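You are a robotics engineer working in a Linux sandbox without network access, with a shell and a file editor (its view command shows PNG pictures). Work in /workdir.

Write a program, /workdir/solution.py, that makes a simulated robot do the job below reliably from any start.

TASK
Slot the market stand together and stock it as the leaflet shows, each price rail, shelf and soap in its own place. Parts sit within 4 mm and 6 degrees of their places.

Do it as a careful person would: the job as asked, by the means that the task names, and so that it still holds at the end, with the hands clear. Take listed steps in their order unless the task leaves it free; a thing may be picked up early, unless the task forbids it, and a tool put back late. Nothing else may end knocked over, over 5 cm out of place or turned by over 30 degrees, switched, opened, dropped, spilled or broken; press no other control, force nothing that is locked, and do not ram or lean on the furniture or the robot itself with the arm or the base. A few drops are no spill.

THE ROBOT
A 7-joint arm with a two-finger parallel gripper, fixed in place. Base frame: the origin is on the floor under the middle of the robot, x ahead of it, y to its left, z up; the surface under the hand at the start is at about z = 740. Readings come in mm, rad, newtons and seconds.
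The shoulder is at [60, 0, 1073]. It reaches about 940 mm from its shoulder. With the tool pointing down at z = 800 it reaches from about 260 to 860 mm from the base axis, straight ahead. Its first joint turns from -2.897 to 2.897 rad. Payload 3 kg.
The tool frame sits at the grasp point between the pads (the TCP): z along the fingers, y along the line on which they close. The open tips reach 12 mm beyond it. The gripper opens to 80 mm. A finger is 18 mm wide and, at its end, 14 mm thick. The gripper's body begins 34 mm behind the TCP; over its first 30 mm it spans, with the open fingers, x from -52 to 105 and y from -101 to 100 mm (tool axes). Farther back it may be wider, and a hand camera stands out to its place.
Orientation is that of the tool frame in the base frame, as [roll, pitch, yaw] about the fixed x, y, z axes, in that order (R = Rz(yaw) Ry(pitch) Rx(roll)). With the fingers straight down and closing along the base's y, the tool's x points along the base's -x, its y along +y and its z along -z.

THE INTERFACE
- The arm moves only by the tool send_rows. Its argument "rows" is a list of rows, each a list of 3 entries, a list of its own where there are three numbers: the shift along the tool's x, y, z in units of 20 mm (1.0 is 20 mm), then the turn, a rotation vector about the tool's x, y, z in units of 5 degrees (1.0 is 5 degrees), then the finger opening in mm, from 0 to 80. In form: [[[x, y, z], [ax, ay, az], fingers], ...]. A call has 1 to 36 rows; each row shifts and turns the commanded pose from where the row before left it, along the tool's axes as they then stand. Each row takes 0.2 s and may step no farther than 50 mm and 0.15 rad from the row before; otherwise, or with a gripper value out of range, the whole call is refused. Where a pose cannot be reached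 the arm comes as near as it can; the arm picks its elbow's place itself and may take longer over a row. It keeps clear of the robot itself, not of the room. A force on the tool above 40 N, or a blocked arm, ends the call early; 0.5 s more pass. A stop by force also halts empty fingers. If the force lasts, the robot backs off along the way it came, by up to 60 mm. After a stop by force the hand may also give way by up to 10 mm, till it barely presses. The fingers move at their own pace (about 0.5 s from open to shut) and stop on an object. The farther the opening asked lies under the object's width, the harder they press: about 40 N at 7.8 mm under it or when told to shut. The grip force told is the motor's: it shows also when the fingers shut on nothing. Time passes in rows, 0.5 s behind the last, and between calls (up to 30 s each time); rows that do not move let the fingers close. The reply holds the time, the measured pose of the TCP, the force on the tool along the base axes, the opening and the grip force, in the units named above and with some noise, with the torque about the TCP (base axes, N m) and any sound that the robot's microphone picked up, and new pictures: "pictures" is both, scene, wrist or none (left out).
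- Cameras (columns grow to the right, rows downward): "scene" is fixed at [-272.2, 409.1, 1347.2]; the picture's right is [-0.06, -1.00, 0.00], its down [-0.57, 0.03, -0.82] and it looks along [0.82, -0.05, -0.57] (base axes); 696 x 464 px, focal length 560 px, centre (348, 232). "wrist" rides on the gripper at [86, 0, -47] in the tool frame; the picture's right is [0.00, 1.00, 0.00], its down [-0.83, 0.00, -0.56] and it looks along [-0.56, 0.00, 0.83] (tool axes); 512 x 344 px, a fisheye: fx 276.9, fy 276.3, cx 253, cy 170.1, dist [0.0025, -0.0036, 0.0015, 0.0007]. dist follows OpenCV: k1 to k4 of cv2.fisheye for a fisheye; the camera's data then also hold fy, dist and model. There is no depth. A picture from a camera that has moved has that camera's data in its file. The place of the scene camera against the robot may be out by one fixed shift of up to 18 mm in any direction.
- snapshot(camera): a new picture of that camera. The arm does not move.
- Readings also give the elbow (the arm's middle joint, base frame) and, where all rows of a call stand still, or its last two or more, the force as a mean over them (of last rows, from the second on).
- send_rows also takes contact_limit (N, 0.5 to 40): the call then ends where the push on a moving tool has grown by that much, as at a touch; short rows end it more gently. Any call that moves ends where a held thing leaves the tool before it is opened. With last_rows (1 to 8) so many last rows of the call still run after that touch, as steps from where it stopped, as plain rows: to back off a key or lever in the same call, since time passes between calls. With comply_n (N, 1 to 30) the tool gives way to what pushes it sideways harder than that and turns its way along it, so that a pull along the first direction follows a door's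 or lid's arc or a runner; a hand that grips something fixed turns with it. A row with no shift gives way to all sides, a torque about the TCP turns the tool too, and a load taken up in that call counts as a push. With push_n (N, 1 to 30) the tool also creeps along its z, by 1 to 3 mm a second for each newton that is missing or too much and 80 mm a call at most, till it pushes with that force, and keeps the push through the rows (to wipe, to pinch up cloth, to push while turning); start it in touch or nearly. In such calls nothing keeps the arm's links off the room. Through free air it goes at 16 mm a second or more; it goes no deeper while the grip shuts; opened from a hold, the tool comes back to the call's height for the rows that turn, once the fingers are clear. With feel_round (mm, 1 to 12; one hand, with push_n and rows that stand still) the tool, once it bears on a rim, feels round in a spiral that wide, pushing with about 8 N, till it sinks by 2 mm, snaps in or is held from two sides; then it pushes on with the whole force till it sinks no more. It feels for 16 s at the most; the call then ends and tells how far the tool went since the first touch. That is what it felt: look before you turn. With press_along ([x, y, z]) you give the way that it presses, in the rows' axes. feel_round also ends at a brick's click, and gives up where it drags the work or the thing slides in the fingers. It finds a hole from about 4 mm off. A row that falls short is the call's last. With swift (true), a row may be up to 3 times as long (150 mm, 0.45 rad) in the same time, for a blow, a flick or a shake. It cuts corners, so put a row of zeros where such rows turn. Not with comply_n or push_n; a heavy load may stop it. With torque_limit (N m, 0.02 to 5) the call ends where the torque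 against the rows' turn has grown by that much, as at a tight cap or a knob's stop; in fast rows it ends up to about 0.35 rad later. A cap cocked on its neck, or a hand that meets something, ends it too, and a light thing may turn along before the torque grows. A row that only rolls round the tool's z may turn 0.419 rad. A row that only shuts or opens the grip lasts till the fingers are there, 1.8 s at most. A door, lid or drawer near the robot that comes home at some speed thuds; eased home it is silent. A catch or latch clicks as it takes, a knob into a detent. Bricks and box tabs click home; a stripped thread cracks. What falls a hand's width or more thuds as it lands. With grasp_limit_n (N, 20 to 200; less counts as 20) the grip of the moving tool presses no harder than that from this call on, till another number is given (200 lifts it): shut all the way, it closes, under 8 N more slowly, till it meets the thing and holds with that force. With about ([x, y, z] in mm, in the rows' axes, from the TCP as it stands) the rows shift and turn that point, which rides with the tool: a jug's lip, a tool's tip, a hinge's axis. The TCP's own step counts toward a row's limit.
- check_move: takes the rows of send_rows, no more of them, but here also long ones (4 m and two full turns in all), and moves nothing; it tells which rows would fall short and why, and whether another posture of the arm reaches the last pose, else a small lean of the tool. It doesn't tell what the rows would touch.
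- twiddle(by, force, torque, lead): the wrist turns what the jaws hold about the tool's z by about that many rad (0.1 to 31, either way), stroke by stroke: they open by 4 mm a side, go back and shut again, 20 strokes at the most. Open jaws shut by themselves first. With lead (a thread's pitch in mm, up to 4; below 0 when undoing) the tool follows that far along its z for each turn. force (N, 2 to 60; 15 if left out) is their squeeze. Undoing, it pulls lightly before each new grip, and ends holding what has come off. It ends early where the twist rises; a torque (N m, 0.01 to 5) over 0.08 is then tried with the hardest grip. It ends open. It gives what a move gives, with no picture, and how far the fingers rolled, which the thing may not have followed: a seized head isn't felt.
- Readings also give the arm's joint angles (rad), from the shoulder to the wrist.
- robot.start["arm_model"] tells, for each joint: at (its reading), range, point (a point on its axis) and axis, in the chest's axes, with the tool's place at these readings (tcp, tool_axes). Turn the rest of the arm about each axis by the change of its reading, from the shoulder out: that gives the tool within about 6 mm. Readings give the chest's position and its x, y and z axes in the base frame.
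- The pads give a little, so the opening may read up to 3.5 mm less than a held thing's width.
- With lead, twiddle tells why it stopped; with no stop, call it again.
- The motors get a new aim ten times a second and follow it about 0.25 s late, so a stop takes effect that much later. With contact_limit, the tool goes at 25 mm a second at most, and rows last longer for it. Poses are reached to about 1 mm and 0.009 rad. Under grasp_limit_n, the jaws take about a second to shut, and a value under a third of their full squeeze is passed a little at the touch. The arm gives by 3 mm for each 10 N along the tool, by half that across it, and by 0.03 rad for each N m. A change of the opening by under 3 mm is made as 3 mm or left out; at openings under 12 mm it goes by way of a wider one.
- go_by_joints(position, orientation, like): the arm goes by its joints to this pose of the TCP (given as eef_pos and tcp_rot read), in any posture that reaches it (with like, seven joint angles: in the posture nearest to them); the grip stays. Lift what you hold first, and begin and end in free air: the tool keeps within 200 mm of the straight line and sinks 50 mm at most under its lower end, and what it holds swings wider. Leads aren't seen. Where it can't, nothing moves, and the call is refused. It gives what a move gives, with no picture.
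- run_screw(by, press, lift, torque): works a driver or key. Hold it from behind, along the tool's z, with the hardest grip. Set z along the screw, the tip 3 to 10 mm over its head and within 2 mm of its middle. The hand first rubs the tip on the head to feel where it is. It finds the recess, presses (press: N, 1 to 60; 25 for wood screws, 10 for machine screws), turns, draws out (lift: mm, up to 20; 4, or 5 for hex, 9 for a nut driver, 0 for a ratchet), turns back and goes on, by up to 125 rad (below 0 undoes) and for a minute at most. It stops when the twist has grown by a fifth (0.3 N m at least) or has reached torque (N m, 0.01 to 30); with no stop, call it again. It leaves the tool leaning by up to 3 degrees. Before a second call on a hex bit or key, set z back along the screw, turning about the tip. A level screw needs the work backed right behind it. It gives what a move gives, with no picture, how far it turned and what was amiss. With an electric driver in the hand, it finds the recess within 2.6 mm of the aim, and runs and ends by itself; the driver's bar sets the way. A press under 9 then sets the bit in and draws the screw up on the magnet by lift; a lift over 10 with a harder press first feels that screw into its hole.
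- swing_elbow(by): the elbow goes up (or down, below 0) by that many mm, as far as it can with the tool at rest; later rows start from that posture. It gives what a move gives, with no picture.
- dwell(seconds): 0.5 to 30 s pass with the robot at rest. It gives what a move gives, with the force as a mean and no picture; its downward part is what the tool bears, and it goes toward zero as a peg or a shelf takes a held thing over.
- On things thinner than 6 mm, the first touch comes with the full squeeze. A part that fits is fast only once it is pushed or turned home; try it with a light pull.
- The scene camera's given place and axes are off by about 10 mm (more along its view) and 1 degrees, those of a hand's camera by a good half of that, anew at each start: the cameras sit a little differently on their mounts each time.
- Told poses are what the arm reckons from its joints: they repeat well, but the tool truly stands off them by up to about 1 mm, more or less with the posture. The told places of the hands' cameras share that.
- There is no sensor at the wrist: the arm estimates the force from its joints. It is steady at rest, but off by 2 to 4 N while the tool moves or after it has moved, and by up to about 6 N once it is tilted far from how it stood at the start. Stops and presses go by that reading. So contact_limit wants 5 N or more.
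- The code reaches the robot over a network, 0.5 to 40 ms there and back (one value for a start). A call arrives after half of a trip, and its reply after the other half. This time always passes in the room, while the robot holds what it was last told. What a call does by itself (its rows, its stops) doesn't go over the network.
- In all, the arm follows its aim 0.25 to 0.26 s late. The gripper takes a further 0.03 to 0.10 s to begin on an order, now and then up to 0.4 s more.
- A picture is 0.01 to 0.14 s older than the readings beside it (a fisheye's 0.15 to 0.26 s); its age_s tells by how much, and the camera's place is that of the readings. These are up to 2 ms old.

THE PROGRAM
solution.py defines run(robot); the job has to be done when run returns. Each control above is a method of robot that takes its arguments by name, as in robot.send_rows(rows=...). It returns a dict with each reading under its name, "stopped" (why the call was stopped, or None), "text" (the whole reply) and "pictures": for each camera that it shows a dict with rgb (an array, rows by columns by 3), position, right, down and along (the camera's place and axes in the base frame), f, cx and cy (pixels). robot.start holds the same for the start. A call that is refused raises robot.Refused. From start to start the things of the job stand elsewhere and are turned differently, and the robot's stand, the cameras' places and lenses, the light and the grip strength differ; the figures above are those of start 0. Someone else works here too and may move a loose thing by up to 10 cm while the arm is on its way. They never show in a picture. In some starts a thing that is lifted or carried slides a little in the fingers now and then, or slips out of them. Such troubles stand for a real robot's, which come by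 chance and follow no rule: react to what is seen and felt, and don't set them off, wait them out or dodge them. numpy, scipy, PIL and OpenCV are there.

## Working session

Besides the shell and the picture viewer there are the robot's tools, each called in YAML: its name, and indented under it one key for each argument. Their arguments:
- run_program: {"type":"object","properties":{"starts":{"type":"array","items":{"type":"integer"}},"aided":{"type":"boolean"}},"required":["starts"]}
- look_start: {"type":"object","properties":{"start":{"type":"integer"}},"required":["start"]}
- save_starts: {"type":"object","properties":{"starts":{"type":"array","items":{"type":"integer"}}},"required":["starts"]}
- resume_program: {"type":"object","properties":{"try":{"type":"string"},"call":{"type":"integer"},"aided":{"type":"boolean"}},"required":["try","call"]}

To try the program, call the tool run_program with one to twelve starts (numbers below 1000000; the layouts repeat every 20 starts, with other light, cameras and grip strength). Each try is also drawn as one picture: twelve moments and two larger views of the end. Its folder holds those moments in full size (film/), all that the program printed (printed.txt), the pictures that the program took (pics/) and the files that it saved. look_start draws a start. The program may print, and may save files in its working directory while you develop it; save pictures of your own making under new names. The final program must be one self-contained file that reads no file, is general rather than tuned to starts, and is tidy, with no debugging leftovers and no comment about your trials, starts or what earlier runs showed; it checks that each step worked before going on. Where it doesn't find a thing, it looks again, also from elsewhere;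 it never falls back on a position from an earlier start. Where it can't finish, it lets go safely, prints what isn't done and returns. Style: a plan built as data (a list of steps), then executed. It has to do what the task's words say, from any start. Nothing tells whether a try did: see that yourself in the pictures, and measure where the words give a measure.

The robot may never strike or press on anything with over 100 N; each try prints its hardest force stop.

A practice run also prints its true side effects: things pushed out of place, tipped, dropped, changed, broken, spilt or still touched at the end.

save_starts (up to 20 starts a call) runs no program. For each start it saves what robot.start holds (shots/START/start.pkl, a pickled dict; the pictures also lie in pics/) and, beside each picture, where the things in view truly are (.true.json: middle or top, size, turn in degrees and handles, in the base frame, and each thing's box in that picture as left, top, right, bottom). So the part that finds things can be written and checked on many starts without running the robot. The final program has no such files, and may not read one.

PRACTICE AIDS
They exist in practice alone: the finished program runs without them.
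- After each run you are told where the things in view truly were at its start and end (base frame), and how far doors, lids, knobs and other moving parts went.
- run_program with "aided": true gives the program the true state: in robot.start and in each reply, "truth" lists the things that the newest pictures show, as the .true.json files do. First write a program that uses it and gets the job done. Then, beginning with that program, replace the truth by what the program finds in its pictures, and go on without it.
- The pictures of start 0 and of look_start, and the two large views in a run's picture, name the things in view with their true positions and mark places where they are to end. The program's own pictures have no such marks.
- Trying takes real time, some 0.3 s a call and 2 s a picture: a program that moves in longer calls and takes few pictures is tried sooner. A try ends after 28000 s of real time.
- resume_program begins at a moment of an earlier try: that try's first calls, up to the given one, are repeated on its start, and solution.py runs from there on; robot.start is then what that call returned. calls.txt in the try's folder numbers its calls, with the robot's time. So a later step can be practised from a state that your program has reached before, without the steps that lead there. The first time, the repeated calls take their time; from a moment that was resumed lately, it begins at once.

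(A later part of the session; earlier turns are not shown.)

```bash
cd /workdir; sed -n 228,298p src/b_shapes.py; cat src/d_search.py
```

```text
    box, label, body = [(-18, -18, 0), (18, 18, 22.5)], disc(16.05, 22.7), prism(circle(0, 17.6), 2, 0.8, 21, smooth=True)
    inside = np.vstack([level(circle(0, r, 14), 22) for r in (14, 11, 6)])
    variants = (Shape(box, label, colour="label"), Shape(box, disc(17.7, 21.6), colour="label"),
                Shape(box, np.vstack([label, body[body[:, 2, 2] < 0.5]])))
    return Shape(box, label, [("label", inside, 1.2), ("label", level(circle(0, 23, 16), 22), -1.0)],
                 True, "label", variants)


def leaflet_shape():
    """The board, about the middle of its view from above, which lies in the x-y plane."""
    rim = oblong(0, 0, 244 * PLAN_SCALE, 200 * PLAN_SCALE)
    ring = np.vstack([np.linspace(a, b, 8) for a, b in zip(rim, np.roll(rim, 1, 0))])
    edges = prism(rim, 2, -1, 0)
    edges = edges[edges[:, 2, 2] > 0.5]
    edges[:, 3], edges[:, 4:] = UP, 6 * edges[:, 3:4]
    dots = PLAN_SCALE * np.array([(x, y + TAB_AT, 0) for x in (-54, -48, 48, 54) for y in RISERS])
    paint = [("ink", level(0.9 * ring, 0), 0.4), ("paper", level(1.14 * ring, 0), 0.4), ("ware", dots, 0.4)]
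    return Shape([(-315, -50, -8), (113, 300, -0.5)], edges, paint)


def block(width, depth, height):
    return Shape([(-width / 2, -depth / 2, 0), (width / 2, depth / 2, height)],
                 prism(oblong(0, 0, width, depth), 2, 0, height))


def edges_at(edges, T):
    return edges @ T[:3, :3].T + np.outer(np.eye(6)[0], T[:3, 3])


def joined(pieces):
    """One shape from pairs of a shape and its pose, all square to each other."""
    boxes, edges, paint = [], [], []
    for shape, T in pieces:
        boxes.append(np.sort(apply(T, shape.boxes), axis=1))
        edges.append(edges_at(shape.edges, T))
        paint += [(colour, apply(T, points), weight / len(pieces)) for colour, points, weight in shape.paint]
    return Shape(np.vstack(boxes), np.vstack(edges), paint)


def panel_pair_shape():
    """Both panels, as they stand in their rack."""
    shape = joined([(panel_shape(), pose(x, 0, RACK_FLOOR)) for x in (-PANEL_PITCH / 2, PANEL_PITCH / 2)])
    rack = [lattice((x, -94, 20), (x, 94, 20), 16) for x in (-38, 38)] + [lattice((-16, -94, 20), (16, -60, 20), 12)]
    shape.paint.append(("grey", np.vstack(rack), 0.6))
    return shape


SOAPS = ("green", "pink", "blue")
RAIL_COLOUR = {"tin": "yellow", "soap": "teal", "candle": "purple"}
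SHAPES = {
    "base": base_shape(),
    "panel": panel_shape(),
    "sign": plate_shape("rose", SIGN_HEIGHT, SIGN_NOTCH, arch=20.0),
    "candle": candle_shape(),
    "tin": tin_shape(),
    "leaflet": leaflet_shape(),
    "panel pair": panel_pair_shape(),
    **{f"{ware} rail": plate_shape(colour, RAIL_HEIGHT, RAIL_HEIGHT / 2) for ware, colour in RAIL_COLOUR.items()},
    **{f"{ware} shelf": shelf_shape(ware) for ware in POCKETS},
    **{f"{colour} soap": soap_shape(colour) for colour in SOAPS},
}


@cache
def hand_shape(opening):
    """The gripper in the tool frame: body, cameras, wrist and fingers."""
    boxes = [[(-22, -101, -60), (22, 101, -34)], [(-32, -103, -125), (32, 103, -60)],
             [(-55, -48, -125), (-22, 48, -52)], [(68, -17, -75), (106, 17, -33)],
             [(32, -10, -125), (90, 10, -75)], [(-65, -65, -300), (65, 65, -125)]]
    for side in (-1, 1):
        for inner, outer, half, z0, z1 in ((0, 14, 9, -8, 12), (5, 20, 10, -15, -8), (8, 27, 11, -34, -15)):
# ---------------------------------------------------------------- finding things by their colours

# Log of red / green, log of blue / green and log brightness, each against the table's; their spreads.
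COLOURS = {
    "table": ((0.00, 0.00, -0.15), (0.05, 0.04, 0.35)),
    "walnut": ((0.50, -0.40, -0.60), (0.05, 0.06, 0.22)),
    "dark": ((0.55, -0.50, -1.60), (0.20, 0.20, 0.30)),
    "birch": ((0.40, -0.46, -0.20), (0.04, 0.05, 0.27)),
    "grey": ((0.25, -0.18, -0.60), (0.05, 0.05, 0.30)),
    "paper": ((0.22, -0.21, 0.30), (0.05, 0.05, 0.25)),
    "yellow": ((0.38, -1.20, -0.08), (0.07, 0.25, 0.30)),
    "teal": ((-0.50, -0.15, -0.45), (0.13, 0.05, 0.30)),
    "purple": ((0.52, 0.41, -0.35), (0.07, 0.06, 0.25)),
    "rose": ((0.40, -0.15, 0.00), (0.05, 0.04, 0.28)),
    "lilac": ((0.41, 0.16, 0.05), (0.05, 0.05, 0.30)),
    "green": ((-0.30, -0.58, -0.55), (0.14, 0.14, 0.35)),
    "pink": ((0.65, 0.07, -0.05), (0.08, 0.05, 0.30)),
    "blue": ((-0.32, 0.27, -0.40), (0.10, 0.05, 0.35)),
}


def tints(rgb):
    logs = np.log(rgb + 6.0)
    return np.stack([logs[..., 0] - logs[..., 1], logs[..., 2] - logs[..., 1], logs.mean(-1)], -1)


def bluish(rgb):
    tint = tints(rgb)
    return (tint[..., 1] - tint[..., 0] > 0.09) & (tint[..., 0] < -0.03)


def table_tint(views):
    pixels = np.vstack([view.smooth.reshape(-1, 3) for view in views])
    return np.median(tints(pixels[bluish(pixels)]), 0) if bluish(pixels).any() else np.zeros(3)


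def classify(view, table):
    """Give the view, for each colour, a picture of how surely each pixel has it, from 0 to 255."""
    tint = (tints(view.smooth) - table).astype(np.float32)
    like = {name: np.exp(-0.5 * (((tint - np.float32(mean)) / np.float32(spread)) ** 2).sum(-1))
            for name, (mean, spread) in COLOURS.items()}
    total = sum(like.values()) + 0.004
    classes = {name: value / total for name, value in like.items()}
    glare = (view.smooth[..., 0] > 235) & (view.smooth[..., 1] > 205)
    classes["label"] = np.maximum(classes["yellow"], 0.7 * glare)
    classes["paper"] = np.maximum(classes["paper"], glare)
    classes["ink"] = classes["walnut"] + classes["dark"]
    classes["ware"] = sum(classes[name] for name in ("yellow", "lilac", *SOAPS))
    view.classes = {name: (255 * np.minimum(value, 1) + 0.5).astype(np.uint8) for name, value in classes.items()}
    view.free = ~view.hand_mask(2.0)


def sample(view, colour, points):
    """How surely the points have the colour in a view, and which of them it shows."""
    pixels = view.project(points)
    shown = view.inside(pixels, 0)
    column, row = np.moveaxis(np.round(pixels * shown[..., None]).astype(int), -1, 0)
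    shown &= view.free[row, column]
    return view.classes[colour][row, column] * shown / 255, shown


def likeness(views, paint, poses):
    """For each pose, how well the views bear out a shape's paint; about 1 at best."""
    score = np.zeros(len(poses))
    for colour, points, weight in paint:
        points = points[::1 + len(points) // 90]
        world = apply_each(poses, points)
        hits, shown = np.sum([np.sum(sample(view, colour, world), -1) for view in views], 0)
        score += weight * hits / (shown + 0.15 * len(points))
    return score


def turned_to(rest, spots):
    """Poses for rows of x, y and yaw, of a thing whose height and tilt are those of `rest`."""
    poses = np.tile(np.eye(4), (len(spots), 1, 1))
    poses[:, :3, :3] = Rotation.from_euler("z", spots[:, 2:], degrees=True).as_matrix()
    poses[:, :2, 3] = spots[:, :2]
    return poses @ rest


def score_map(views, shape, rest, low, high, cell=4.0):
    """The best rough score of a thing at rest at each spot of a box, and the x, y and yaw that give it."""
    pad = int(max(np.linalg.norm(points, axis=1).max() for _, points, _ in shape.paint) / cell) + 2
    xs, ys = (np.arange(a - pad * cell, b + (pad + 1) * cell, cell) for a, b in zip(low, high))
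    grid = np.stack(np.meshgrid(xs, ys, indexing="ij"), -1)
    width, depth = len(xs) - 2 * pad, len(ys) - 2 * pad
    layers, probes = {}, []
    for colour, points, weight in shape.paint:
        points = apply(rest, points[::1 + len(points) // 70])
        for x, y, z in points:
            key = colour, round(z / 5) * 5
            if key not in layers:
                flat = level(grid.reshape(-1, 2), z)
                hits, shown = np.sum([sample(view, colour, flat) for view in views], 0)
                layers[key] = (hits / (shown + 0.15)).astype(np.float32).reshape(grid.shape[:2])
            probes.append((layers[key], np.float32(weight / len(points)), complex(x, y) / cell))
    best, best_yaw = np.full((width, depth), -9.0), np.zeros((width, depth))
    for yaw in [0.0] if shape.round else np.arange(-180, 180, 450 / min(shape.radius, 120)):
        total, turn = np.zeros((width, depth), np.float32), np.exp(1j * np.radians(yaw))
        for layer, weight, point in probes:
            i, j = pad + round((turn * point).real), pad + round((turn * point).imag)
            total += weight * layer[i:i + width, j:j + depth]
        best_yaw[total > best] = yaw
        best = np.maximum(best, total)
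    spots = np.dstack([grid[pad:-pad, pad:-pad], best_yaw])
    return best.ravel(), spots.reshape(-1, 3)


def search(views, shape, rest, low, high, allowed, keep=6):
    """The likeliest poses of a thing at rest, best first; `allowed` picks among rows of x, y."""
    scores, spots = score_map(views, shape, rest, low, high)
    chosen = allowed(spots[:, :2]) & (scores > 0.1)
    spots, found = spots[chosen][np.argsort(-scores[chosen])], []
    random = np.random.default_rng(0)
    while len(spots) and len(found) < keep:
        best = spots[0]
        spots = spots[np.linalg.norm((spots - best)[:, :2], axis=1) > 25]
        for spread in (4, 3, 2, 1):
            steps = random.normal(size=(60, 3)) * [spread, spread, spread * 50 / shape.radius * (not shape.round)]
            near = best + np.vstack([np.zeros(3), steps * random.integers(0, 2, steps.shape)])
            scores = likeness(views, shape.paint, turned_to(rest, near))
            best = near[scores.argmax()]
        found.append((float(scores.max()), turned_to(rest, best[None])[0]))
    return sorted(found, key=lambda entry: -entry[0])


def unexplained(view, things):
    """The view, with the colours of known things faded where these show."""
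    view = copy.copy(view)
    view.classes = dict(view.classes)
    for thing in things:
        mask = np.zeros(view.rgb.shape[:2], np.float32)
        for low, high in thing.shape.boxes:
            pixels = view.project(apply(thing.T, box_skin(low - 2, high + 2, 40)))
            cv2.fillConvexPoly(mask, cv2.convexHull(pixels.astype(np.int32)), 0.65)
        for colour in view.classes if thing.kind == "leaflet" else {colour for colour, *_ in thing.shape.paint}:
            view.classes[colour] = (view.classes[colour] * (1 - mask)).astype(np.uint8)
    return view


def colour_cloud(views, colours, floor, random):
    """Points above the floor that have one of the colours in every view that shows them."""
    clouds, scores = [], []
    for view, colour in itertools.product(views, colours):
        pixels = np.argwhere(view.classes[colour] * view.free > 127)[:, ::-1]
        pixels = random.permutation(np.repeat(pixels, 8, 0))[:6000]
        clouds.append(view.on_level(pixels, floor + random.exponential(45, (len(pixels), 1))))
        hits, shown = np.sum([sample(other, colour, clouds[-1]) for other in views], 0)
        scores.append(hits / (shown + 0.5))
    return np.vstack(clouds)[np.concatenate(scores) > 0.42]


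def search_freely(views, shape, floor, allowed, keep=6):
    """The likeliest poses of a thing that may lie anyhow, best first."""
    random, centre, paint = np.random.default_rng(0), pose(*shape.middle), shape.paint
    if shape.colour and not shape.variants:
        paint = [(shape.colour, shape.edges[:, 0] - 1.2 * shape.edges[:, 2:4].sum(1), 1.0)]
    cloud = colour_cloud(views, [colour for colour, _, weight in paint if weight > 0], floor, random)
    cloud = cloud[allowed(cloud[:, :2])]
    if not len(cloud):
        return []
    corners = lattice(shape.low, shape.high, 999)

    def score(frames):
        sunk = floor - apply_each(frames @ inv(centre), corners)[..., 2].min(1)
        return likeness(views, paint, frames @ inv(centre)) - 0.02 * (sunk - 3).clip(min=0)

    frames = twist(np.c_[random.choice(cloud, 6000), np.zeros((6000, 2)), random.uniform(-np.pi, np.pi, 6000)])
    frames = frames @ random.choice(QUARTER_TURNS, 6000)
    scores = score(frames)
    for count, spread in ((400, 14), (200, 10), (120, 7), (80, 5), (60, 3), (60, 2)):
        frames, scores = (each[np.argsort(-scores)[:count]] for each in (frames, scores))
        for _ in range(20):
            steps = random.normal(size=(count, 6)) * (random.random((count, 6)) < 0.5) * spread
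            tried = frames @ twist(steps / np.r_[1, 1, 1, np.linalg.norm(shape.high - shape.low) / 2 * np.ones(3)])
            new = score(tried)
            frames[new > scores], scores = tried[new > scores], np.maximum(new, scores)
    found = []
    for frame in frames[np.argsort(-scores)]:
        if all(gap(frame, other) > 15 or abs(frame[:3, :3].T @ other[:3, :3]).max(1).min() < 0.97 for other in found):
            found.append(frame)
    return [frame @ inv(centre) for frame in found[:keep]]


def flips(shape, T):
    """The pose T, and the other ways round in which the shape fills about the same room."""
    size, found = shape.high - shape.low, {}
    for turn in QUARTER_TURNS:
        if abs(abs(turn[:3, :3] @ size) - size).max() < 8:
            key = (*turn[:3, 2], *abs(turn[:3, 0]) * (not shape.round), *turn[:3, 1] * (size[0] < 10))
            found.setdefault(key, T @ turned_about(shape.middle, turn))
    return list(found.values())


def squared(shape, T, z):
    """The pose near T in which the shape rests squarely at the height z."""
    middle = apply(T, shape.middle)
    if shape.round:
        T = T @ pose(yaw=np.degrees(np.arctan2(T[2, 1], T[2, 0])))
    turn = max(QUARTER_TURNS, key=lambda turn: (T @ turn)[2, 2])
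    return pose(*middle[:2]) @ shape.laid(upright(T @ turn, 0) @ inv(turn), z)
```

```bash
cd /workdir; cat src/e_arm.py src/f_bench.py
```

```text
# ---------------------------------------------------------------- the arm

SHOULDER = np.array([60.0, 0.0, 1073.0])
DOWN = pose(pitch=180)
CAMERA_AT, CAMERA_DIP = np.array([86.0, 0.0, -47.0]), 55.8
FINGER_TIP, UPPER_ARM, FOREARM = 12.0, 327.0, 393.0
FOREARM_SHAPE = Shape([(-52, -52, -52), (52, 52, 330)], np.zeros((0, 6, 3)))


def hand_pose(point, heading, lean=0.0):
    """The tool at a point, its camera facing along `heading`, its body leaning to the camera's side."""
    return pose(*point, yaw=heading, pitch=-lean) @ DOWN


def bearing_of(point):
    return float(np.degrees(np.arctan2(point[1] - SHOULDER[1], point[0] - SHOULDER[0])))


def toward_robot(T, step=90):
    """A thing's pose, turned by steps until its y axis points most nearly away from the robot."""
    return T @ pose(yaw=step * np.round(wrap(bearing_of(T[:3, 3]) - 90 - yaw_of(T)) / step))


def wrist_of(T):
    """For a tool pose, the middle of the wrist and the wrist's turn."""
    x, y, _ = (SHOULDER - T[:3, 3]) @ T[:3, :3]
    turn = np.arctan2(y, x)
    return apply(T, (88 * np.cos(turn), 88 * np.sin(turn), -207)), np.degrees(turn)


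def forearm_slope(wrist):
    """How steeply the forearm rises from the wrist to the elbow, in degrees."""
    stretch = np.linalg.norm(wrist - SHOULDER)
    bend = np.arccos(np.clip((stretch ** 2 + FOREARM ** 2 - UPPER_ARM ** 2) / (2 * stretch * FOREARM), -1, 1))
    return np.degrees(bend + np.arcsin((SHOULDER[2] - wrist[2]) / stretch))


def forearm_pose(T):
    wrist = wrist_of(T)[0]
    return pose(*wrist, bearing_of(wrist), forearm_slope(wrist) - 90)


def reach_margin(T):
    """How far a tool pose lies within the arm's reach and its wrist's turn and bend, in mm or degrees."""
    wrist, turn = wrist_of(T)
    stretch = np.linalg.norm(wrist - SHOULDER)
    outward = np.degrees(np.arctan2(T[:2, 2] @ unit((wrist - SHOULDER)[:2]), -T[2, 2]))
    bend = 78 - forearm_slope(wrist) - outward
    return float(min(715 - stretch, stretch - 235, 158 - abs(wrap(turn - 45)), 2 * (bend + 24)))


def to_polar(T):
    """Radius, bearing and height, the heading against the bearing, pitch and roll."""
    roll, pitch, yaw = Rotation.from_matrix((T @ DOWN)[:3, :3]).as_euler("xyz", degrees=True)
    bearing = bearing_of(T[:3, 3])
    radius = np.linalg.norm((T[:3, 3] - SHOULDER)[:2])
    return np.array([radius, bearing, T[2, 3], wrap(yaw - bearing - 45) + 45, pitch, roll])


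def from_polar(radius, bearing, z, spin, pitch, roll):
    return pose(*SHOULDER[:2], 0, bearing) @ pose(radius, 0, z, spin, pitch, roll) @ DOWN


def within_reach(polar):
    """The same polar pose, drawn in or pushed out until the arm reaches it."""
    polar = polar.copy()
    while reach_margin(from_polar(*polar)) < 3 and abs(polar[0] - 550) > 10:
        polar[0] += 8 * np.sign(550 - polar[0])
    return polar


def sweep(a, b, step):
    """Tool poses from one polar pose to another, round the robot."""
    change = abs(b - a)
    length = np.linalg.norm([change[0], np.radians(change[1]) * max(a[0], b[0]), change[2]])
    turn = np.linalg.norm([abs(b[1] + b[3] - a[1] - a[3]), change[4], change[5]])
    count = int(max(length / step, turn / (step / 5))) + 1
    return [from_polar(*within_reach(polar)) for polar in np.linspace(a, b, count + 1)[1:-1]] + [from_polar(*b)]


def nearest_reached(T):
    return from_polar(*within_reach(to_polar(T)))


class Trouble(Exception):
    """Something didn't go as planned."""


class Arm:
    def __init__(self, robot):
        self.robot, self.reading, self.opening = robot, robot.start, 80.0
        self.least_opening = -np.inf      # below this the fingers have lost what they held

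    @property
    def tool(self):
        return pose(*self.reading["eef_pos"], *np.degrees(self.reading["tcp_rot"])[::-1])

    @property
    def empty(self):
        return self.reading["opening"] < self.least_opening

    def follow(self, poses, pause=0, **limits):
        """Pass through the poses, one row each; False if something stopped the arm."""
        poses = [self.tool, *poses]
        steps = [untwist(inv(a) @ b) for a, b in zip(poses, poses[1:])] + [np.zeros(6)] * pause
        rows = [[(s[:3] / 20).tolist(), (np.degrees(s[3:]) / 5).tolist(), float(self.opening)] for s in steps]
        for first in range(0, len(rows), 36):
            try:
                self.reading = self.robot.send_rows(rows=rows[first:first + 36], pictures="none", **limits)
            except self.robot.Refused as refusal:
                raise Trouble(f"a move was refused: {refusal}") from refusal
            if self.empty:
                raise Trouble("it has slipped out of the fingers")
            if self.reading["stopped"]:
                return False
        if rows and "push_n" not in limits and gap(self.tool, poses[-1]) > 12:
            raise Trouble("the arm fell short")
        return True

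    @property
    def twisted(self):
        """Whether the elbow or the wrist has wandered to one side."""
        return max(abs(self.reading["joint angles"][2]), abs(self.reading["joint angles"][4]) / 1.5) > 0.7

    def untwist_at(self, goal):
        """Go to a pose in free air with the elbow up and the wrist straight."""
        like = [float(np.radians(bearing_of(goal[:3, 3]))), 0.0, 0.0, 2.1, 0.0, 1.0, 0.0]
        angles = Rotation.from_matrix(goal[:3, :3]).as_euler("xyz")
        with suppress(self.robot.Refused):
            self.reading = self.robot.go_by_joints(position=goal[:3, 3].tolist(), orientation=angles.tolist(), like=like)

    def line(self, goal, step=25.0, pause=1, **limits):
        start = self.tool
        count = int(max(gap(start, goal) / step, turn_between(start, goal) / 6)) + 1
        return self.follow([between(start, goal, (i + 1) / count) for i in range(count)], pause, **limits)

    def settle(self, goal):
        """Go to a pose nearby and take up what the joints leave over."""
        for _ in range(4):
            if gap(self.tool, goal) < 0.25 and turn_between(self.tool, goal) < 0.1 or not self.line(goal):
                break

    def feel(self, goal, step=2.0, force=8.0):
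        """Go slowly until something is touched; True if nothing was."""
        return self.line(goal, step, 0, contact_limit=force)

    def feel_round(self):
        """Press down gently and circle until what is held sinks in."""
        self.follow([], 3, push_n=12, feel_round=4, press_along=(-UP @ self.tool[:3, :3]).tolist())

    def rise(self, height, step=12.0):
        return self.line(nearest_reached(raised(self.tool, height)), step)

    def back_off(self, distance):
        return self.line(nearest_reached(backed(self.tool, distance)), 12.0)

    def grip(self, opening, force=200.0):
        """Move the fingers; gives the opening that they reach."""
        self.opening, self.least_opening = opening, -np.inf
        self.follow([], 1, grasp_limit_n=force)
        self.follow([], 3)
        return self.reading["opening"]


# ---------------------------------------------------------------- the table and what stands on it

TABLE = 740.0
REST_HEIGHT = {"panel": RACK_FLOOR, "rail": RACK_FLOOR, "sign": RACK_FLOOR, "shelf": 14.0, "leaflet": 45.0}
LEAST_SCORE = {"base": 1.0, "shelf": 0.7, "rail": 0.55, "sign": 0.55}
KIT = ["panel pair", "sign", *(f"{ware} rail" for ware in POCKETS), "candle shelf", "soap shelf", "tin shelf",
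       *(f"{colour} soap" for colour in SOAPS), *["candle"] * 2, *["tin"] * 3]
RESTING = spread_of(4, 4, 0.3, 0.1, 0.1, 4)
LEANING = spread_of(4, 4, 3, 3, 3, 4)
ASTRAY = spread_of(14, 14, 0, 0, 0, 4)
GOODS_TOP = 46.0
RACKS = {"pair": block(90, 200, 20), "rail": block(240, 30, 12), "sign": block(240, 30, 12), "shelf": block(124, 80, 13)}


class Bench:
    """What is known of the table, and the looks and moves that rest on that."""

    def __init__(self, robot):
        self.robot, self.arm = robot, Arm(robot)
        self.mount, self.scene_mount, self.table = np.zeros(6), np.zeros(6), TABLE
        self.tint = self.outline = self.base = self.panel_rack = None
        self.things, self.missing = [], list(KIT)
        self.slots = []                               # emptied ones of the racks, each with its x along it
        self.aim, self.shunned = None, []             # the tool pose now aimed at, and those that brought trouble
        self.held = self.hold = self.grasp = None     # the thing in the hand, its pose in the tool frame, the grip

    def besides(self, *these):
        return [thing for thing in self.things if thing not in these and thing is not self.held]

    def on_table(self, spots, margin=-25.0):
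        return (spots @ self.outline.equations[:, :2].T + self.outline.equations[:, 2]).max(-1) < -margin

    def room(self, shape, T, *but, floor=0.0):
        """The room between a shape at T and the table or anything on it."""
        return min(shape.lowest(T) - self.table - floor, clearance(shape, T, self.besides(*but)))

    def arm_room(self, tool, opening, *but, floor=0.0):
        return min(self.room(hand_shape(round(opening)), tool, *but, floor=floor),
                   clearance(FOREARM_SHAPE, forearm_pose(tool), self.besides(*but)))

    def hand_room(self, tool, floor=0.0):
        """The room round the arm and what it holds, with the tool at that pose."""
        room = self.arm_room(tool, self.arm.reading["opening"], floor=floor)
        return min(room, self.room(self.held.shape, tool @ self.hold, floor=floor)) if self.held else room

    def travel(self, goal):
        """Go to a tool pose by the lowest way that keeps clear of everything, also of moved goods."""
        a, b = to_polar(self.arm.tool), to_polar(goal)
        first, last = ((min(18.0, self.hand_room(T)) - 1, 0.0) for T in (self.arm.tool, goal))
        cruise = 20.0, GOODS_TOP
        ways = [([a, b], [min(first, last) if gap(self.arm.tool, goal) < 90 else cruise])]
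        for rise, inward in itertools.product((0, 30, 60, 100, 150, 220), (0, 70)):
            tops = [within_reach(np.r_[end[0] - inward, end[1], max(a[2], b[2]) + rise, end[3:]]) for end in (a, b)]
            ways.append(([a, *tops, b], [first, cruise, last]))
        best = -np.inf
        for corners, needs in ways:
            legs = [sweep(p, q, 30.0) for p, q in zip(corners, corners[1:])]
            spare = min(self.hand_room(T, floor) - need for leg, (need, floor) in zip(legs, needs) for T in leg)
            if spare > best:
                best, path = spare, [T for leg in legs for T in leg + leg[-1:]]
            if spare >= 0:
                break
        if not self.arm.follow(path):
            raise Trouble(f"the arm was {self.arm.reading['stopped']}")

    def straighten_arm(self):
        """Bring a wandered elbow back, at a place where this barely moves the hand."""
        if self.arm.twisted:
            goal = from_polar(490, to_polar(self.arm.tool)[1], TABLE + 390, 0, 0, 0)
            with suppress(Trouble):
                self.travel(goal)
            self.arm.untwist_at(goal)

    def scene(self, shot=None):
        view = View(shot or self.robot.snapshot(camera="scene")["pictures"]["scene"], self.scene_mount, self.arm.tool)
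        classify(view, table_tint([view]))
        return view

    def picture(self):
        self.arm.follow([], 2)
        shot = self.robot.snapshot(camera="wrist")["pictures"]["wrist"]
        view = View(shot, self.mount, self.arm.tool, self.arm.reading["opening"])
        if self.tint is not None:
            classify(view, self.tint)
        return view

    def open_view(self):
        if self.arm.opening < 80 and not self.held:
            self.arm.grip(80)
        return self.picture()

    def look_at(self, point, turn=0.0, dip=65.0, distance=280.0):
        """Take a picture of a point, from the robot's side or `turn` degrees round from it."""
        for flatter, farther, share in sorted(itertools.product((0, 10, -10, 20), (0, 50, 110), (1, 0.5, 0)),
                                              key=lambda c: abs(c[0]) * 4 + c[1] - 150 * c[2]):
            heading = bearing_of(point) + turn * share
            T = hand_pose((0, 0, 0), heading, CAMERA_DIP - dip + flatter)
            eye = apply(pose(*point, heading, dip - flatter), (-distance - farther, 0, 0))
            T = shifted(T, eye - apply(T, CAMERA_AT))
            if reach_margin(T) > 0 and self.hand_room(T) > 20:
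                self.travel(T)
                break
        return self.open_view()

    def look_down(self, radius, bearing):
        """A picture from high above the table."""
        self.travel(from_polar(*within_reach(np.array([radius, bearing, TABLE + 350, 0, 14, 0]))))
        return self.open_view()

    def rest(self, kind):
        family = kind.split()[-1]
        return pose(z=self.table + REST_HEIGHT.get(family, 0.0), roll=60.0 if family == "leaflet" else 0.0)

    def candidates(self, kind, views, margin=-25.0):
        corners = self.outline.points[self.outline.vertices]
        rest, low, high = self.rest(kind), corners.min(0) + margin, corners.max(0) - margin
        found = search(views, SHAPES[kind], rest, low, high, lambda spots: self.on_table(spots, margin))
        return [(score, T) for score, T in found if score > LEAST_SCORE.get(kind.split()[-1], 0.4)]

    def spot(self, kind, views):
        """The pose of a thing that is none of the known ones; else None."""
        shape, others, best = SHAPES[kind], self.besides(), (0.0, None)
        solid = [t for t in others if t.family != "rack" or kind.split()[-1] not in REST_HEIGHT]
        for score, T in self.candidates(kind, views):
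            racks = self.rack_of(kind, T) if T[2, 3] > self.table + 2 else []
            fit = fit_widely(views, shape, T, RESTING, ASTRAY * (shape.radius > 50), others + racks)
            if fit.share > 0.7 and fit.good and clearance(shape, fit.T, solid) > -2.5 and score + fit.share > best[0]:
                best = score + fit.share, fit.T
        return best[1]

    def survey(self):
        """Look the table over, calibrate the hand camera and find everything."""
        scene = self.scene(self.robot.start["pictures"]["scene"])
        spots = scene.on_level(np.argwhere(bluish(scene.smooth))[:, ::-1], TABLE) - SHOULDER
        spots = spots[np.linalg.norm(spots[:, :2], axis=1) < 850]
        bearing = np.mean(np.percentile(np.degrees(np.arctan2(spots[:, 1], spots[:, 0])), (1, 99))) if len(spots) else 0
        self.arm.line(raised(self.arm.tool, TABLE + 350 - self.arm.tool[2, 3]))
        views = []
        for turns in ((30, 0, -30), (-60, 60), (90, -90)):
            views += [self.look_down(540, bearing + turn) for turn in turns]
            self.learn_table(views)
            found = [(score * sum(fit.merit for fit in base_fits(views, T, 0) if fit.share > 0.7), T)
                     for score, T in self.candidates("base", views)]
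            merit, T = max(found, key=lambda entry: entry[0], default=(0, None))
            if merit > 80:
                break
        else:
            raise Trouble("the base is nowhere to be seen")
        views = self.calibrate_on(T, views)
        self.learn_table(views)
        self.find_kit(views)
        align(scene, self.things, self.base.middle)
        return views

    def learn_table(self, views):
        self.tint, spots = table_tint(views), []
        for view in views:
            classify(view, self.tint)
            bare = cv2.erode((view.classes["table"] > 204).astype(np.uint8), np.ones((5, 5)))
            spots.append(view.on_level(np.argwhere(bare)[::5, ::-1], self.table)[:, :2])
        spots = np.vstack(spots)
        spots = spots[np.linalg.norm(spots - SHOULDER[:2], axis=1) < 1150]
        if len(spots) < 100:
            raise Trouble("the table is nowhere to be seen")
        self.outline = ConvexHull(spots)

    def calibrate_on(self, T, views):
        """Calibrate the camera on the base, whose height is felt with the fingertips."""
        top = apply(T, (0, 0, 20))
        views = views + [self.look_at(top, *how, 300) for how in ((-75, 66), (0, 50), (85, 66), (0, 72))]
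        self.arm.grip(0)
        self.travel(hand_pose(top + 45 * UP, bearing_of(top)))
        if self.arm.feel(raised(self.arm.tool, -70), 1.5, 6.0):
            raise Trouble("the base isn't where it was seen")
        self.table = self.arm.tool[2, 3] - FINGER_TIP - 20
        self.arm.line(raised(self.arm.tool, 40))
        for stage in range(3):
            fits = base_fits(views, T, stage)
            clear = [(view, fit.T) for view, fit in zip(views, fits) if fit.share > 0.8 and fit.count > 100]
            if len(clear) < 2:
                raise Trouble("the base doesn't show clearly")
            T = calibrate(*zip(*clear), self.table, 0.2)[0]
        self.base = Thing("base", SHAPES["base"], T, np.eye(4))
        self.things.append(self.base)
        return views

    def find_kit(self, views):
        """Find the missing parts in the views, or else from elsewhere."""
        bearing = bearing_of(self.base.middle)
        for radius, turn in [(None, 0), *itertools.product((400, 720), (35, 5, -25))]:
            views = views if radius is None else [self.look_down(radius, bearing + turn)]
            for kind in list(self.missing) if views else []:
                T = self.spot(kind, views)
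                if T is not None:
                    self.missing.remove(kind)
                    self.add(kind, T)
            if not self.missing:
                break

    def rack_of(self, kind, T):
        family = kind.split()[-1]
        return [Thing("rack", RACKS[family], upright(T, self.table))] if family in RACKS else []

    def add(self, kind, T):
        """Note a thing and the rack that it rests in."""
        self.things += self.rack_of(kind, T)
        if kind == "panel pair":
            self.panel_rack = self.things[-1]
            self.things += [Thing("panel", SHAPES["panel"], T @ pose(x, 0, RACK_FLOOR))
                            for x in (-PANEL_PITCH / 2, PANEL_PITCH / 2)]
        else:
            self.things.append(Thing(kind, SHAPES[kind], toward_robot(T, 180)))

    def read_leaflet(self, views):
        """The wares from the lowest tier up, and the soaps from left to right."""
        shape, bearing = SHAPES["leaflet"], bearing_of(self.base.middle)
        leaflet = Thing("leaflet", shape, None)
        for turn in (0, 15, -15, 30, -30):
            readings = []
            for _, T in self.candidates("leaflet", views, margin=-80.0):
                fit = fit_edges(views, shape, T, spread_of(8, 4, 6, 1, 3, 3), about=T @ pose(*shape.middle[:2]))
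                readings.append((*read_plan(views, fit.T), fit.T))
            quality, wares, soaps, T = max(readings, key=lambda reading: reading[0], default=(0,) * 4)
            if quality > 0.4:
                leaflet.T = T
                self.things = [*self.besides(leaflet), leaflet]
            if quality > 0.6:
                return wares, soaps
            ahead = apply(pose(*SHOULDER[:2], self.table + 45, bearing + turn), (880, 0, 0))
            views = [self.look_at(T[:3, 3] if quality > 0.4 else ahead, turn, 48, 280 if quality > 0.4 else 400)]
        raise Trouble("the leaflet can't be read")


def base_fits(views, T, stage):
    """The base as each view alone shows it; each stage of the calibration allows less slack."""
    slack, reaches = ((1.0, (16, 12, 8, 4, 2, 2)), (0.4, (8, 4, 3, 2, 2)), (0.1, (4, 3, 2, 2)))[stage]
    return [fit_edges([view], SHAPES["base"], T, slack * spread_of(15, 15, 15, 2, 2, 3), (), reaches, slack=12.0)
            for view in views]


def read_plan(views, T):
    """The order of the tiers and of the soaps that best fits the leaflet's view from above."""
    @cache
    def shown(colour, x, tier):
        dot = apply(T, level(oblong(x, RISERS[tier] + TAB_AT, 12, 3) * PLAN_SCALE, 0))
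        hits, count = np.sum([np.sum(sample(view, colour, dot), -1) for view in views], 0)
        return hits / max(count, 1)

    def quality(wares, soaps):
        dots = {"tin": ["yellow"] * 3, "candle": ["lilac"] * 2, "soap": soaps}
        return min(np.mean([shown(colour, x, tier) for colour, x in zip(dots[ware], POCKETS[ware])])
                   for tier, ware in enumerate(wares))

    return max((quality(wares, soaps), wares, soaps)
               for wares in itertools.permutations(POCKETS) for soaps in itertools.permutations(SOAPS))
```

```bash
cd /workdir; cat src/g_grips.py src/h_hand.py
```

```text
# ---------------------------------------------------------------- the plan and the grips

# How far above its seat a part is clear of it.
ENTRY = {"panel": 15.0, "rail": 34.0, "sign": 36.0, "shelf": 8.0, "candle": 4.0, "soap": 4.0, "tin": 4.0}
GOODS = ("candle", "soap", "tin")
LOOSE = (*GOODS, "sign")              # what can stand on the bare table


@dataclass(eq=False)
class Step:
    kind: str
    place: str
    seat: np.ndarray                  # in the base's frame
    guides: tuple                     # the parts that form the seat
    thing: Thing = None


def make_plan(wares, soaps):
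    """The leaflet's steps, for the wares from the lowest tier up and the soaps from left to right."""
    tiers = {ware: (name, pose(0, y, GROOVE_FLOOR + z))
             for ware, name, y, z in zip(wares, ("lowest", "middle", "top"), RISERS, TREADS)}
    plan = [Step("panel", f"{side} groove", pose(x, 0, GROOVE_FLOOR), ("base",))
            for side, x in (("left", -GROOVE_X), ("right", GROOVE_X))]
    plan += [Step(f"{ware} rail", f"{name} slots", tier @ pose(0, SLOT_AT, -RAIL_HEIGHT), ("panel",))
             for ware, (name, tier) in tiers.items()]
    plan += [Step(f"{ware} shelf", f"{name} tabs", tier @ pose(0, TAB_AT), ("panel", f"{ware} rail"))
             for ware, (name, tier) in tiers.items()]
    plan += [Step("sign", "posts", pose(0, POST_SLOT_Y, GROOVE_FLOOR + POST_SLOT_FLOOR - SIGN_NOTCH), ("panel",))]
    goods = {"candle": ["candle"] * 2, "soap": [f"{colour} soap" for colour in soaps], "tin": ["tin"] * 3}
    for ware, kinds in goods.items():
        name, tier = tiers[ware]
        plan += [Step(kind, f"pocket {i + 1} of the {name} shelf", tier @ pose(x, TAB_AT, POCKET_FLOOR),
                      (f"{ware} shelf",)) for i, (kind, x) in enumerate(zip(kinds, POCKETS[ware]))]
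    return plan


@dataclass(eq=False)
class Grip:
    T: np.ndarray                     # the tool's pose in the part's frame
    width: float
    opening: float                    # before the grip and after it
    cost: float = 0.0
    least: float = 2.5                # the room that the hand needs


@cache
def usual_grips(kind):
    """Grips from above on a part that is the right way up."""
    family = kind.split()[-1]
    if family == "panel":
        grips = [Grip(hand_pose((0, y + TAB_AT, z - 3), 90, lean), 6, 26, (131 - z) / 20 + lean / 20)
                 for y, z in zip(RISERS, TREADS) for lean in (20, 28, 35, 42)]
        panel = [Thing(kind, SHAPES[kind], np.eye(4))]
        return [grip for grip in grips if clearance(hand_shape(26), grip.T, panel) > 6]
    if family == "rail":
        return [Grip(hand_pose((x, 0, RAIL_HEIGHT - 5), heading), 6, 18) for x, heading in ((-37, 0), (37, 180))]
    if family == "sign":
        return [Grip(hand_pose((side * x, 0, z), 90 + 90 * side, lean), 6, 18, lean / 10)
                for side in (-1, 1) for x, z, lean in ((37, 71, 0), (44, 72, 20), (50, 72, 35))]
    if kind == "candle shelf":
        return [Grip(hand_pose((x, 0, FINGER_TIP + 2), heading), 50, 62) for x, heading in ((-37, 0), (37, 180))]
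    if family == "shelf":
        y, wall, opening = (-20.9, 8.3, 20) if kind == "tin shelf" else (-18.0, 14.1, 22)
        return [Grip(hand_pose((0, y, POCKET_FLOOR + FINGER_TIP + 1.2), heading), wall, opening) for heading in (0, 180)]
    width, _, height = SHAPES[kind].high - SHAPES[kind].low
    z = max(height - 6, 20.5)
    grips = [Grip(hand_pose((0, 0, z), 90, lean), width, width + 8, abs(lean - 15) / 10) for lean in (0, 8, 15, 22)]
    if family == "soap":
        grips += [Grip(hand_pose((0, 0, z), 0, lean), 20, 30, 2) for lean in (0, 15)]
    return grips


# Where else a part can be pinched: the point, the axis along which the fingers close, the width and the opening.
PINCHES = {
    "panel": [((0, 78, 158), 1, 24, 44), *(((0, y, z), 0, 6, 26) for y, z in ((-13, 85), (39, 125), (78, 165)))],
    "rail": [*(((x, 0, 17), 2, 34, 48) for x in (0, 50)), *(((x, 0, 27), 1, 6, 20) for x in (0, 50, 100))],
    "sign": [((87, 0, 37), 2, 73, 80), *(((x, 0, z), 1, 6, 20) for x, z in ((0, 72), (60, 68), (100, 58)))],
    "shelf": [((x, 0, 4.5), 1, 50, 64) for x in (0, 45, 90)],
    "soap": [((0, 0, z), axis, width, width + 10) for z in (18, 32) for axis, width in ((0, 40), (1, 20))],
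    "candle": [((0, 0, z), 1, 40, 50) for z in (18, 32)],
    "tin": [((0, 0, z), 1, 36, 46) for z in (12, 20)],
}


@cache
def all_grips(kind):
    """Also the pinches, from each side on which the part may lie and at any lean."""
    shape, grips = SHAPES[kind], list(usual_grips(kind))
    part = [Thing(kind, shape, np.eye(4))]
    for (point, axis, width, opening), side in itertools.product(PINCHES[kind.split()[-1]], QUARTER_TURNS):
        for lean in range(-45, 46, 15) if side[axis, 1] else ():
            tips = apply(hand_pose((0, 0, 0), 0, lean), [(-9, 0, FINGER_TIP), (9, 0, FINGER_TIP)])
            frame = shifted(side, point)
            T = frame @ hand_pose((0, 0, max(0.0, shape.lowest(inv(frame)) + 0.8 - tips[:, 2].min())), 0, lean)
            if shape.round or clearance(hand_shape(opening), T, part) > -1 and clearance(hand_shape(100), T, part) > 2.5:
                lever = np.linalg.norm(point - shape.middle)
                grips.append(Grip(T, width, opening, 8 + abs(lean) / 15 + lever / 20, -0.5))
    return grips


@cache
def turns_of(kind):
    """The turns about its own upright that leave a part looking the same."""
    step = 15 if SHAPES[kind].round else 360 if kind == "panel" else 180
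    return [pose(yaw=turn) for turn in range(0, 360, step)]


def hand_cost(bench, tool, grip, spare, *but):
    """How awkward it is to have a grip with the tool at that pose; infinite if it can't be had."""
    if tool[2, 2] > -0.57:
        return np.inf
    reach = min(reach_margin(near) for near in (tool, raised(tool, 35), backed(tool, 32)))
    if reach < 0:
        return np.inf
    cost = 15 / (reach + 4) + 6 * sum(gap(tool, bad) < 12 and turn_between(tool, bad) < 10 for bad in bench.shunned)
    for near in (tool, raised(tool, 6), backed(tool, 20), raised(backed(tool, 20), 25), raised(tool, 40)):
        room = bench.arm_room(near, grip.opening, *but, floor=-3.0)
        if room < grip.least + spare:
            return np.inf
        cost += 8 / (max(room, 0) + 1)
    return cost


class Place:
    """A pose that a thing has or may be given, and what each grip costs there."""

    def __init__(self, bench, thing, T, *ignored, spare=0.0):
        self.T, self.poses = T, [T @ turn for turn in turns_of(thing.kind)]
        self.cost = lambda grip, T: hand_cost(bench, T @ grip.T, grip, spare, thing, *ignored)
        self.way = cache(self.best_way)

    def best_way(self, grip):
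        """The least cost, and the one of the thing's like poses that has it."""
        return min(((self.cost(grip, T), T) for T in self.poses), key=lambda way: way[0])

    def allows(self, grips):
        return any(self.cost(grip, T) < np.inf for grip in grips for T in self.poses)


@dataclass
class Move:
    cost: float
    grip: Grip
    start: np.ndarray                 # the part's poses
    end: np.ndarray


def link(start, end, grips):
    """The best move from one place to another; None if there is none."""
    moves = [Move(grip.cost + start.way(grip)[0] + end.way(grip)[0], grip, start.way(grip)[1], end.way(grip)[1])
             for grip in grips if start.way(grip)[0] < np.inf]
    return min((move for move in moves if move.cost < np.inf), key=lambda move: move.cost, default=None)


def route(start, spots, grips, leads_on):
    """The first of the fewest moves, from spot to spot, that end on one which leads on; None if there are none."""
    reached = [(start, None)]
    for _ in range(3):
        sources, reached, left = reached, [], []
        for spot in spots:
            first = next((first or move for source, first in sources
                          for move in [link(source, spot, grips)] if move), None)
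            if first is None:
                left.append(spot)
            elif leads_on(spot.T):
                return first
            elif sum(np.allclose(other.T[2], spot.T[2], atol=0.1) for other, _ in reached) < 6:
                reached.append((spot, first))
        spots = left
    return None


def reachable(kind, T, margin):
    return any(min(reach_margin(T @ grip.T), reach_margin(raised(T @ grip.T, 35))) > margin
               for grip in usual_grips(kind))


def hook_poses(tip):
    """Tool poses that lean toward the robot, with the fingers' lowest edge at the origin of `tip`."""
    poses = [hand_pose((0, 0, 0), heading, lean) for heading, lean in ((-90, -20), (-90, -30), (-90, -40), (90, 15))]
    return [tip @ shifted(T, -min(apply(T, [(-9, 0, FINGER_TIP), (9, 0, FINGER_TIP)]), key=lambda p: p[2]))
            for T in poses]


# ---------------------------------------------------------------- measuring, taking and putting

NUDGES = (0, 0, 4, -4)
SEATED = spread_of(1, 1, 1, 0.7, 0.7, 0.7)


def in_place(thing, T):
    """Whether the pose T is, with some margin, as good as the thing's own."""
    off = untwist(inv(thing.T) @ T) * [1, 1, 1, 1, 1, not thing.shape.round]
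    return np.linalg.norm(off[:3]) < 3.2 and np.linalg.norm(off[3:]) < np.radians(4.5)


class Handler(Bench):
    """Takes parts and puts them down, by eye and by feel."""

    def stand(self):
        return [thing for thing in self.besides() if thing.seat is not None]

    def loose(self, families=LOOSE):
        return [thing for thing in self.besides() if thing.family in families and thing.seat is None]

    def fit_stand(self, views, parts, sigma, span=np.zeros(6), T=None):
        shape = joined([(part.shape, part.seat) for part in parts])
        T = self.base.T if T is None else T
        others = [Thing(t.kind, t.shape, t.T if t.seat is None else T @ t.seat) for t in self.besides(*parts)]
        if self.held:
            others += [Thing("held", self.held.shape, view.tool @ self.hold) for view in views]
        return fit_widely(views, shape, T, sigma, span, others)

    def move_stand(self, T):
        for part in self.stand():
            part.T = T @ part.seat

    def measure_stand(self, views):
        """Note where the stand is now; False if it has been moved."""
        known = self.base.T
        fit = self.fit_stand(views, self.stand(), RESTING * [0.6, 0.6, 1, 1, 1, 0.3])
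        if fit.share < 0.75 or not fit.good:
            fit = self.find_stand()
        self.move_stand(upright(fit.T, self.table))
        return gap(known, fit.T) < 8 and turn_between(known, fit.T) < 3

    def find_stand(self):
        """Look for the stand from farther off."""
        shape = joined([(part.shape, part.seat) for part in self.stand()])
        known, near, views = self.base.T, self.base.T[:2, 3], []
        for turns in ((-30, 30), (0, 70)):
            views += [self.look_at(self.base.middle, turn, 65, 400) for turn in turns]
            found = search(views, shape, pose(z=self.table), near - 135, near + 135, self.on_table, 3)
            best = best_of(self.fit_stand(views, self.stand(), RESTING, ASTRAY, turned_like(T, known))
                           for T in (known, *(T for _, T in found)))
            if best.good and best.share > 0.68:
                return best
        raise Trouble("the stand can't be made out")

    def measure(self, thing, views, span=ASTRAY):
        """Note where a thing at rest is now; False if the views don't show it there."""
        fit = fit_widely(views, thing.shape, thing.T, RESTING if thing.level else LEANING, span, self.besides(thing))
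        if fit.good and fit.share > 0.63:
            thing.T = fit.T
            return True
        return False

    def measure_hold(self, view):
        """Note how the held part sits between the fingers, where it may have slid or swung."""
        sigma = spread_of(1.5, 0.3, 1.5, 1.0 if self.held.family == "shelf" else 0.2, 1.5, 0.2)
        hand = Thing("hand", hand_shape(round(view.opening)), np.eye(4))
        views = [view.from_tool(), self.scene().from_tool()]

        def swung(angle):
            return fit_widely(views, self.held.shape, pose(pitch=angle) @ self.hold, sigma,
                              spread_of(12, 0, 12, 0, 10, 0), [hand], np.eye(4))

        fit = swung(0)
        if not fit.good:
            fit = best_of(swung(angle) for angle in range(-90, 91, 18))
            fit.share -= 0.15
        if fit.good:
            self.hold = fit.T

    def fit_freely(self, thing, views, starts):
        """The best fit of a thing near one of the poses, either way round; None if none is good."""
        shape, others = thing.shape, self.besides(thing)
        sigma = spread_of(5, 5, 5, *[300 / shape.radius] * 3)
        fits = [fit_edges(views, shape, T, sigma, others) for start in starts for T in flips(shape, start)]
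        fits = [fit_widely(views, shape, fit.T, sigma, 2 * sigma, others)
                for fit in sorted(fits, key=lambda fit: -fit.merit)[:3]]
        solid = [other for other in others if other.family != "rack"]
        fits = [fit for fit in fits if fit.good and clearance(shape, fit.T, solid) > -3.5
                and shape.lowest(fit.T) > self.table - 6]
        return best_of(fits) if fits else None

    def find_again(self, thing):
        """Look for a thing that may lie anyhow, round where it was last known and then all over the table."""
        shape, others, bearing = thing.shape, self.besides(thing), bearing_of(self.base.middle)
        near = np.r_[thing.middle[:2], self.table + 20]
        for looks in ((self.look_at(near, turn, 65, 400) for turn in (-50, 0, 50)),
                      (self.look_down(radius, bearing + turn) for turn in (35, 5, -25) for radius in (400, 720))):
            views = list(looks)
            starts = search_freely([unexplained(view, others) for view in views], shape, self.table,
                                   lambda spots: self.on_table(spots, -60))
            if starts:
                fit = self.fit_freely(thing, views, starts)
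                thing.T = fit.T if fit else starts[0]
                views = [self.look_at(thing.middle, turn, 58, 170 + shape.radius) for turn in (65, 0, -65)]
                fit = self.fit_freely(thing, views, [thing.T])
                if fit and fit.share > 0.65:
                    return self.note_pose(thing, views, fit)
        raise Trouble(f"the {thing.kind} is nowhere to be seen")

    def note_pose(self, thing, views, fit):
        """Note a thing's pose: squarely at rest if the views bear that out, else as fitted."""
        heights = {0.0, 20.0, REST_HEIGHT.get(thing.family, 0.0) * (fit.T[2, 2] > 0.9)}
        square = best_of(fit_edges(views, thing.shape, squared(thing.shape, fit.T, self.table + height), RESTING,
                                   self.besides(thing)) for height in heights)
        thing.level = square.merit > fit.merit - 0.15 * abs(fit.merit) - 5
        thing.T = square.T if thing.level else fit.T

    def take(self, thing, move):
        """Look at a thing from just before it, grip it and lift it."""
        grip, thing.T, self.aim = move.grip, move.start, move.start @ move.grip.T
        self.straighten_arm()
        views = [] if thing.level else [self.look_at(thing.middle, turn, 55, 250) for turn in (-40, 40)]
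        for span, places in ((ASTRAY, ((85, 0), (32, 50), (32, 25))), (0 * ASTRAY, ((32, 0), (20, 25)))):
            hovers = [nearest_reached(raised(backed(thing.T @ grip.T, back), up)) for back, up in places]
            self.travel(max(hovers, key=lambda tool: min(self.hand_room(tool), 6)))
            if span.any():
                self.arm.grip(grip.opening)
            views.append(self.picture())
            if not self.measure(thing, views, span):
                self.find_again(thing)
                raise Trouble(f"the {thing.kind} isn't where it was")
        seen = thing.T @ grip.T
        goal = raised(seen, max(0.0, self.table + 0.5 - hand_shape(round(grip.opening)).lowest(seen)))
        if self.arm_room(goal, grip.opening, thing, floor=-3.0) < grip.least - 2:
            raise Trouble(f"the {thing.kind} has been moved")
        self.arm.line(backed(goal, 22))
        if not self.arm.feel(goal, 3.0) and gap(self.arm.tool, goal) > 2.5:
            raise Trouble(f"the fingers met something on their way to the {thing.kind}")
        self.arm.settle(goal)
        if not -5 < self.arm.grip(0, 25 if thing.family in GOODS else 200) - grip.width < 4:
            self.arm.grip(grip.opening)
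            self.arm.back_off(20)
            raise Trouble(f"the fingers missed the {thing.kind}")
        if thing.level and self.in_slot(thing.shape, thing.T):
            self.slots.append(upright(thing.T, self.table + RACK_FLOOR) @ pose(yaw=90 * (thing.kind == "panel")))
        slide = (inv(seen) @ self.arm.tool)[:3, 3] * [1, 0, 1]
        self.held, self.hold, self.grasp = thing, inv(grip.T @ pose(*slide)), grip
        self.arm.least_opening = grip.width / 2
        if not self.arm.rise(30, 6.0):
            raise Trouble(f"the {thing.kind} didn't come up")

    def in_slot(self, shape, T):
        return abs(shape.lowest(T) - self.table - RACK_FLOOR) < 2

    def lower(self, goal, entry):
        """Feel the held part down to the pose `goal`, from `entry` above it; True once it is there."""
        tool = goal @ inv(self.hold)
        if gap(self.arm.tool, tool) > entry + 20:
            self.travel(raised(tool, entry + 8))
        self.arm.settle(raised(tool, entry + 2))
        self.arm.feel(raised(tool, -4), 1.5)
        if self.arm.tool[2, 3] - tool[2, 3] > 1.8:
            self.arm.feel_round()
        if self.arm.tool[2, 3] - tool[2, 3] < max(2.8, min(entry / 3, 6.0)):
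            return True
        self.arm.rise(tool[2, 3] + entry + 8 - self.arm.tool[2, 3], 6.0)
        return False

    def hover(self, goal, height):
        """Bring the held part that high over the pose `goal`, and measure its hold there."""
        self.aim = goal @ inv(self.hold)
        if reach_margin(self.aim) < -12 or self.arm_room(self.aim, self.grasp.width, floor=-3.0) < -2:
            raise Trouble(f"the {self.held.kind} has shifted in the fingers")
        self.travel(nearest_reached(raised(self.aim, height)))
        view = self.picture()
        self.measure_hold(view)
        return view

    def let_go(self):
        self.arm.rise(0.7)
        thing, self.held = self.held, None
        thing.T = self.arm.tool @ self.hold
        self.arm.grip(self.grasp.opening)
        self.arm.back_off(20)
        self.arm.rise(25)

    def insert(self, step, seat):
        """Bring the held part over its seat, measure both, and feel it home."""
        entry = ENTRY[self.held.family]
        guides = [part for part in self.stand() if part.kind in step.guides]
        for height, nudge in [(50, None), *((8, nudge) for nudge in NUDGES)]:
            view = self.hover(self.base.T @ seat, entry + height)
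            if not self.measure_stand([view]):
                raise Trouble("the stand has been moved")
            if nudge is not None:
                fit = self.fit_stand([view], guides, spread_of(1, 1, 0.3, 0.1, 0.1, 0.3))
                if self.lower((fit.T if fit.good else self.base.T) @ pose(nudge) @ seat, entry):
                    return self.let_go()
        raise Trouble(f"the {step.kind} doesn't go in")

    def set_down(self, spot):
        """Stand the held part on something level, or in a slot."""
        thing, slotted = self.held, self.in_slot(self.held.shape, spot)
        entry, across = 18.0 if slotted else 4.0, np.eye(3)[np.argmin(thing.shape.high - thing.shape.low)]
        self.hover(spot, entry + 45)
        for nudge in NUDGES:
            self.hover(spot, entry + 8)
            if self.lower(spot @ pose(*nudge * across), entry):
                self.let_go()
                thing.T = shifted(spot, (thing.middle - apply(spot, thing.shape.middle)) * [1, 1, 0])
                thing.level = spot[2, 2] > 0.99 or not slotted
                return
        raise Trouble(f"the {thing.kind} can't be set down there")

    def sits(self, thing, views):
        """Whether a part shows in its seat, in these views or further ones; if not, note where it shows."""
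        for turn in (None, -45, 50):
            if turn is not None:
                views = [*views[-2:], self.look_at(thing.middle, turn, 50, 230)]
            fit = fit_edges(views, thing.shape, thing.T, SEATED, self.besides(thing), (3, 2, 2, 2))
            if fit.good and fit.share > 0.7 and in_place(thing, fit.T):
                return True
        fit = fit_widely(views, thing.shape, thing.T, 4 * SEATED, 8 * SEATED, self.besides(thing))
        if fit.good and in_place(thing, fit.T):
            return True
        thing.T, thing.seat, thing.level = fit.T, None, False
        if not fit.good or fit.share < 0.7:
            with suppress(Trouble):
                self.find_again(thing)
        return False

    def drag(self, thing, tip, opening, distance):
        """Hook the fingers in at `tip`, a pose on the thing, and draw it that far toward the robot."""
        pull = -distance * tip[:3, 1]
        grip = Grip(np.eye(4), 0, opening, least=-1.0)
        cost, goal = min(((hand_cost(self, T, grip, 0), T) for T in hook_poses(tip)), key=lambda way: way[0])
        if cost == np.inf:
            raise Trouble(f"the {thing.kind} is out of reach")
        self.arm.grip(opening)
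        self.travel(raised(goal, 25))
        self.arm.settle(raised(goal, 18))
        if not self.arm.feel(goal, 1.0, 6.0):
            self.arm.rise(1.2)
        self.arm.feel(shifted(self.arm.tool, pull), 3.0, 25.0)
        self.arm.line(shifted(self.arm.tool, 3 * tip[:3, 1] + 35 * UP), 8.0)
```

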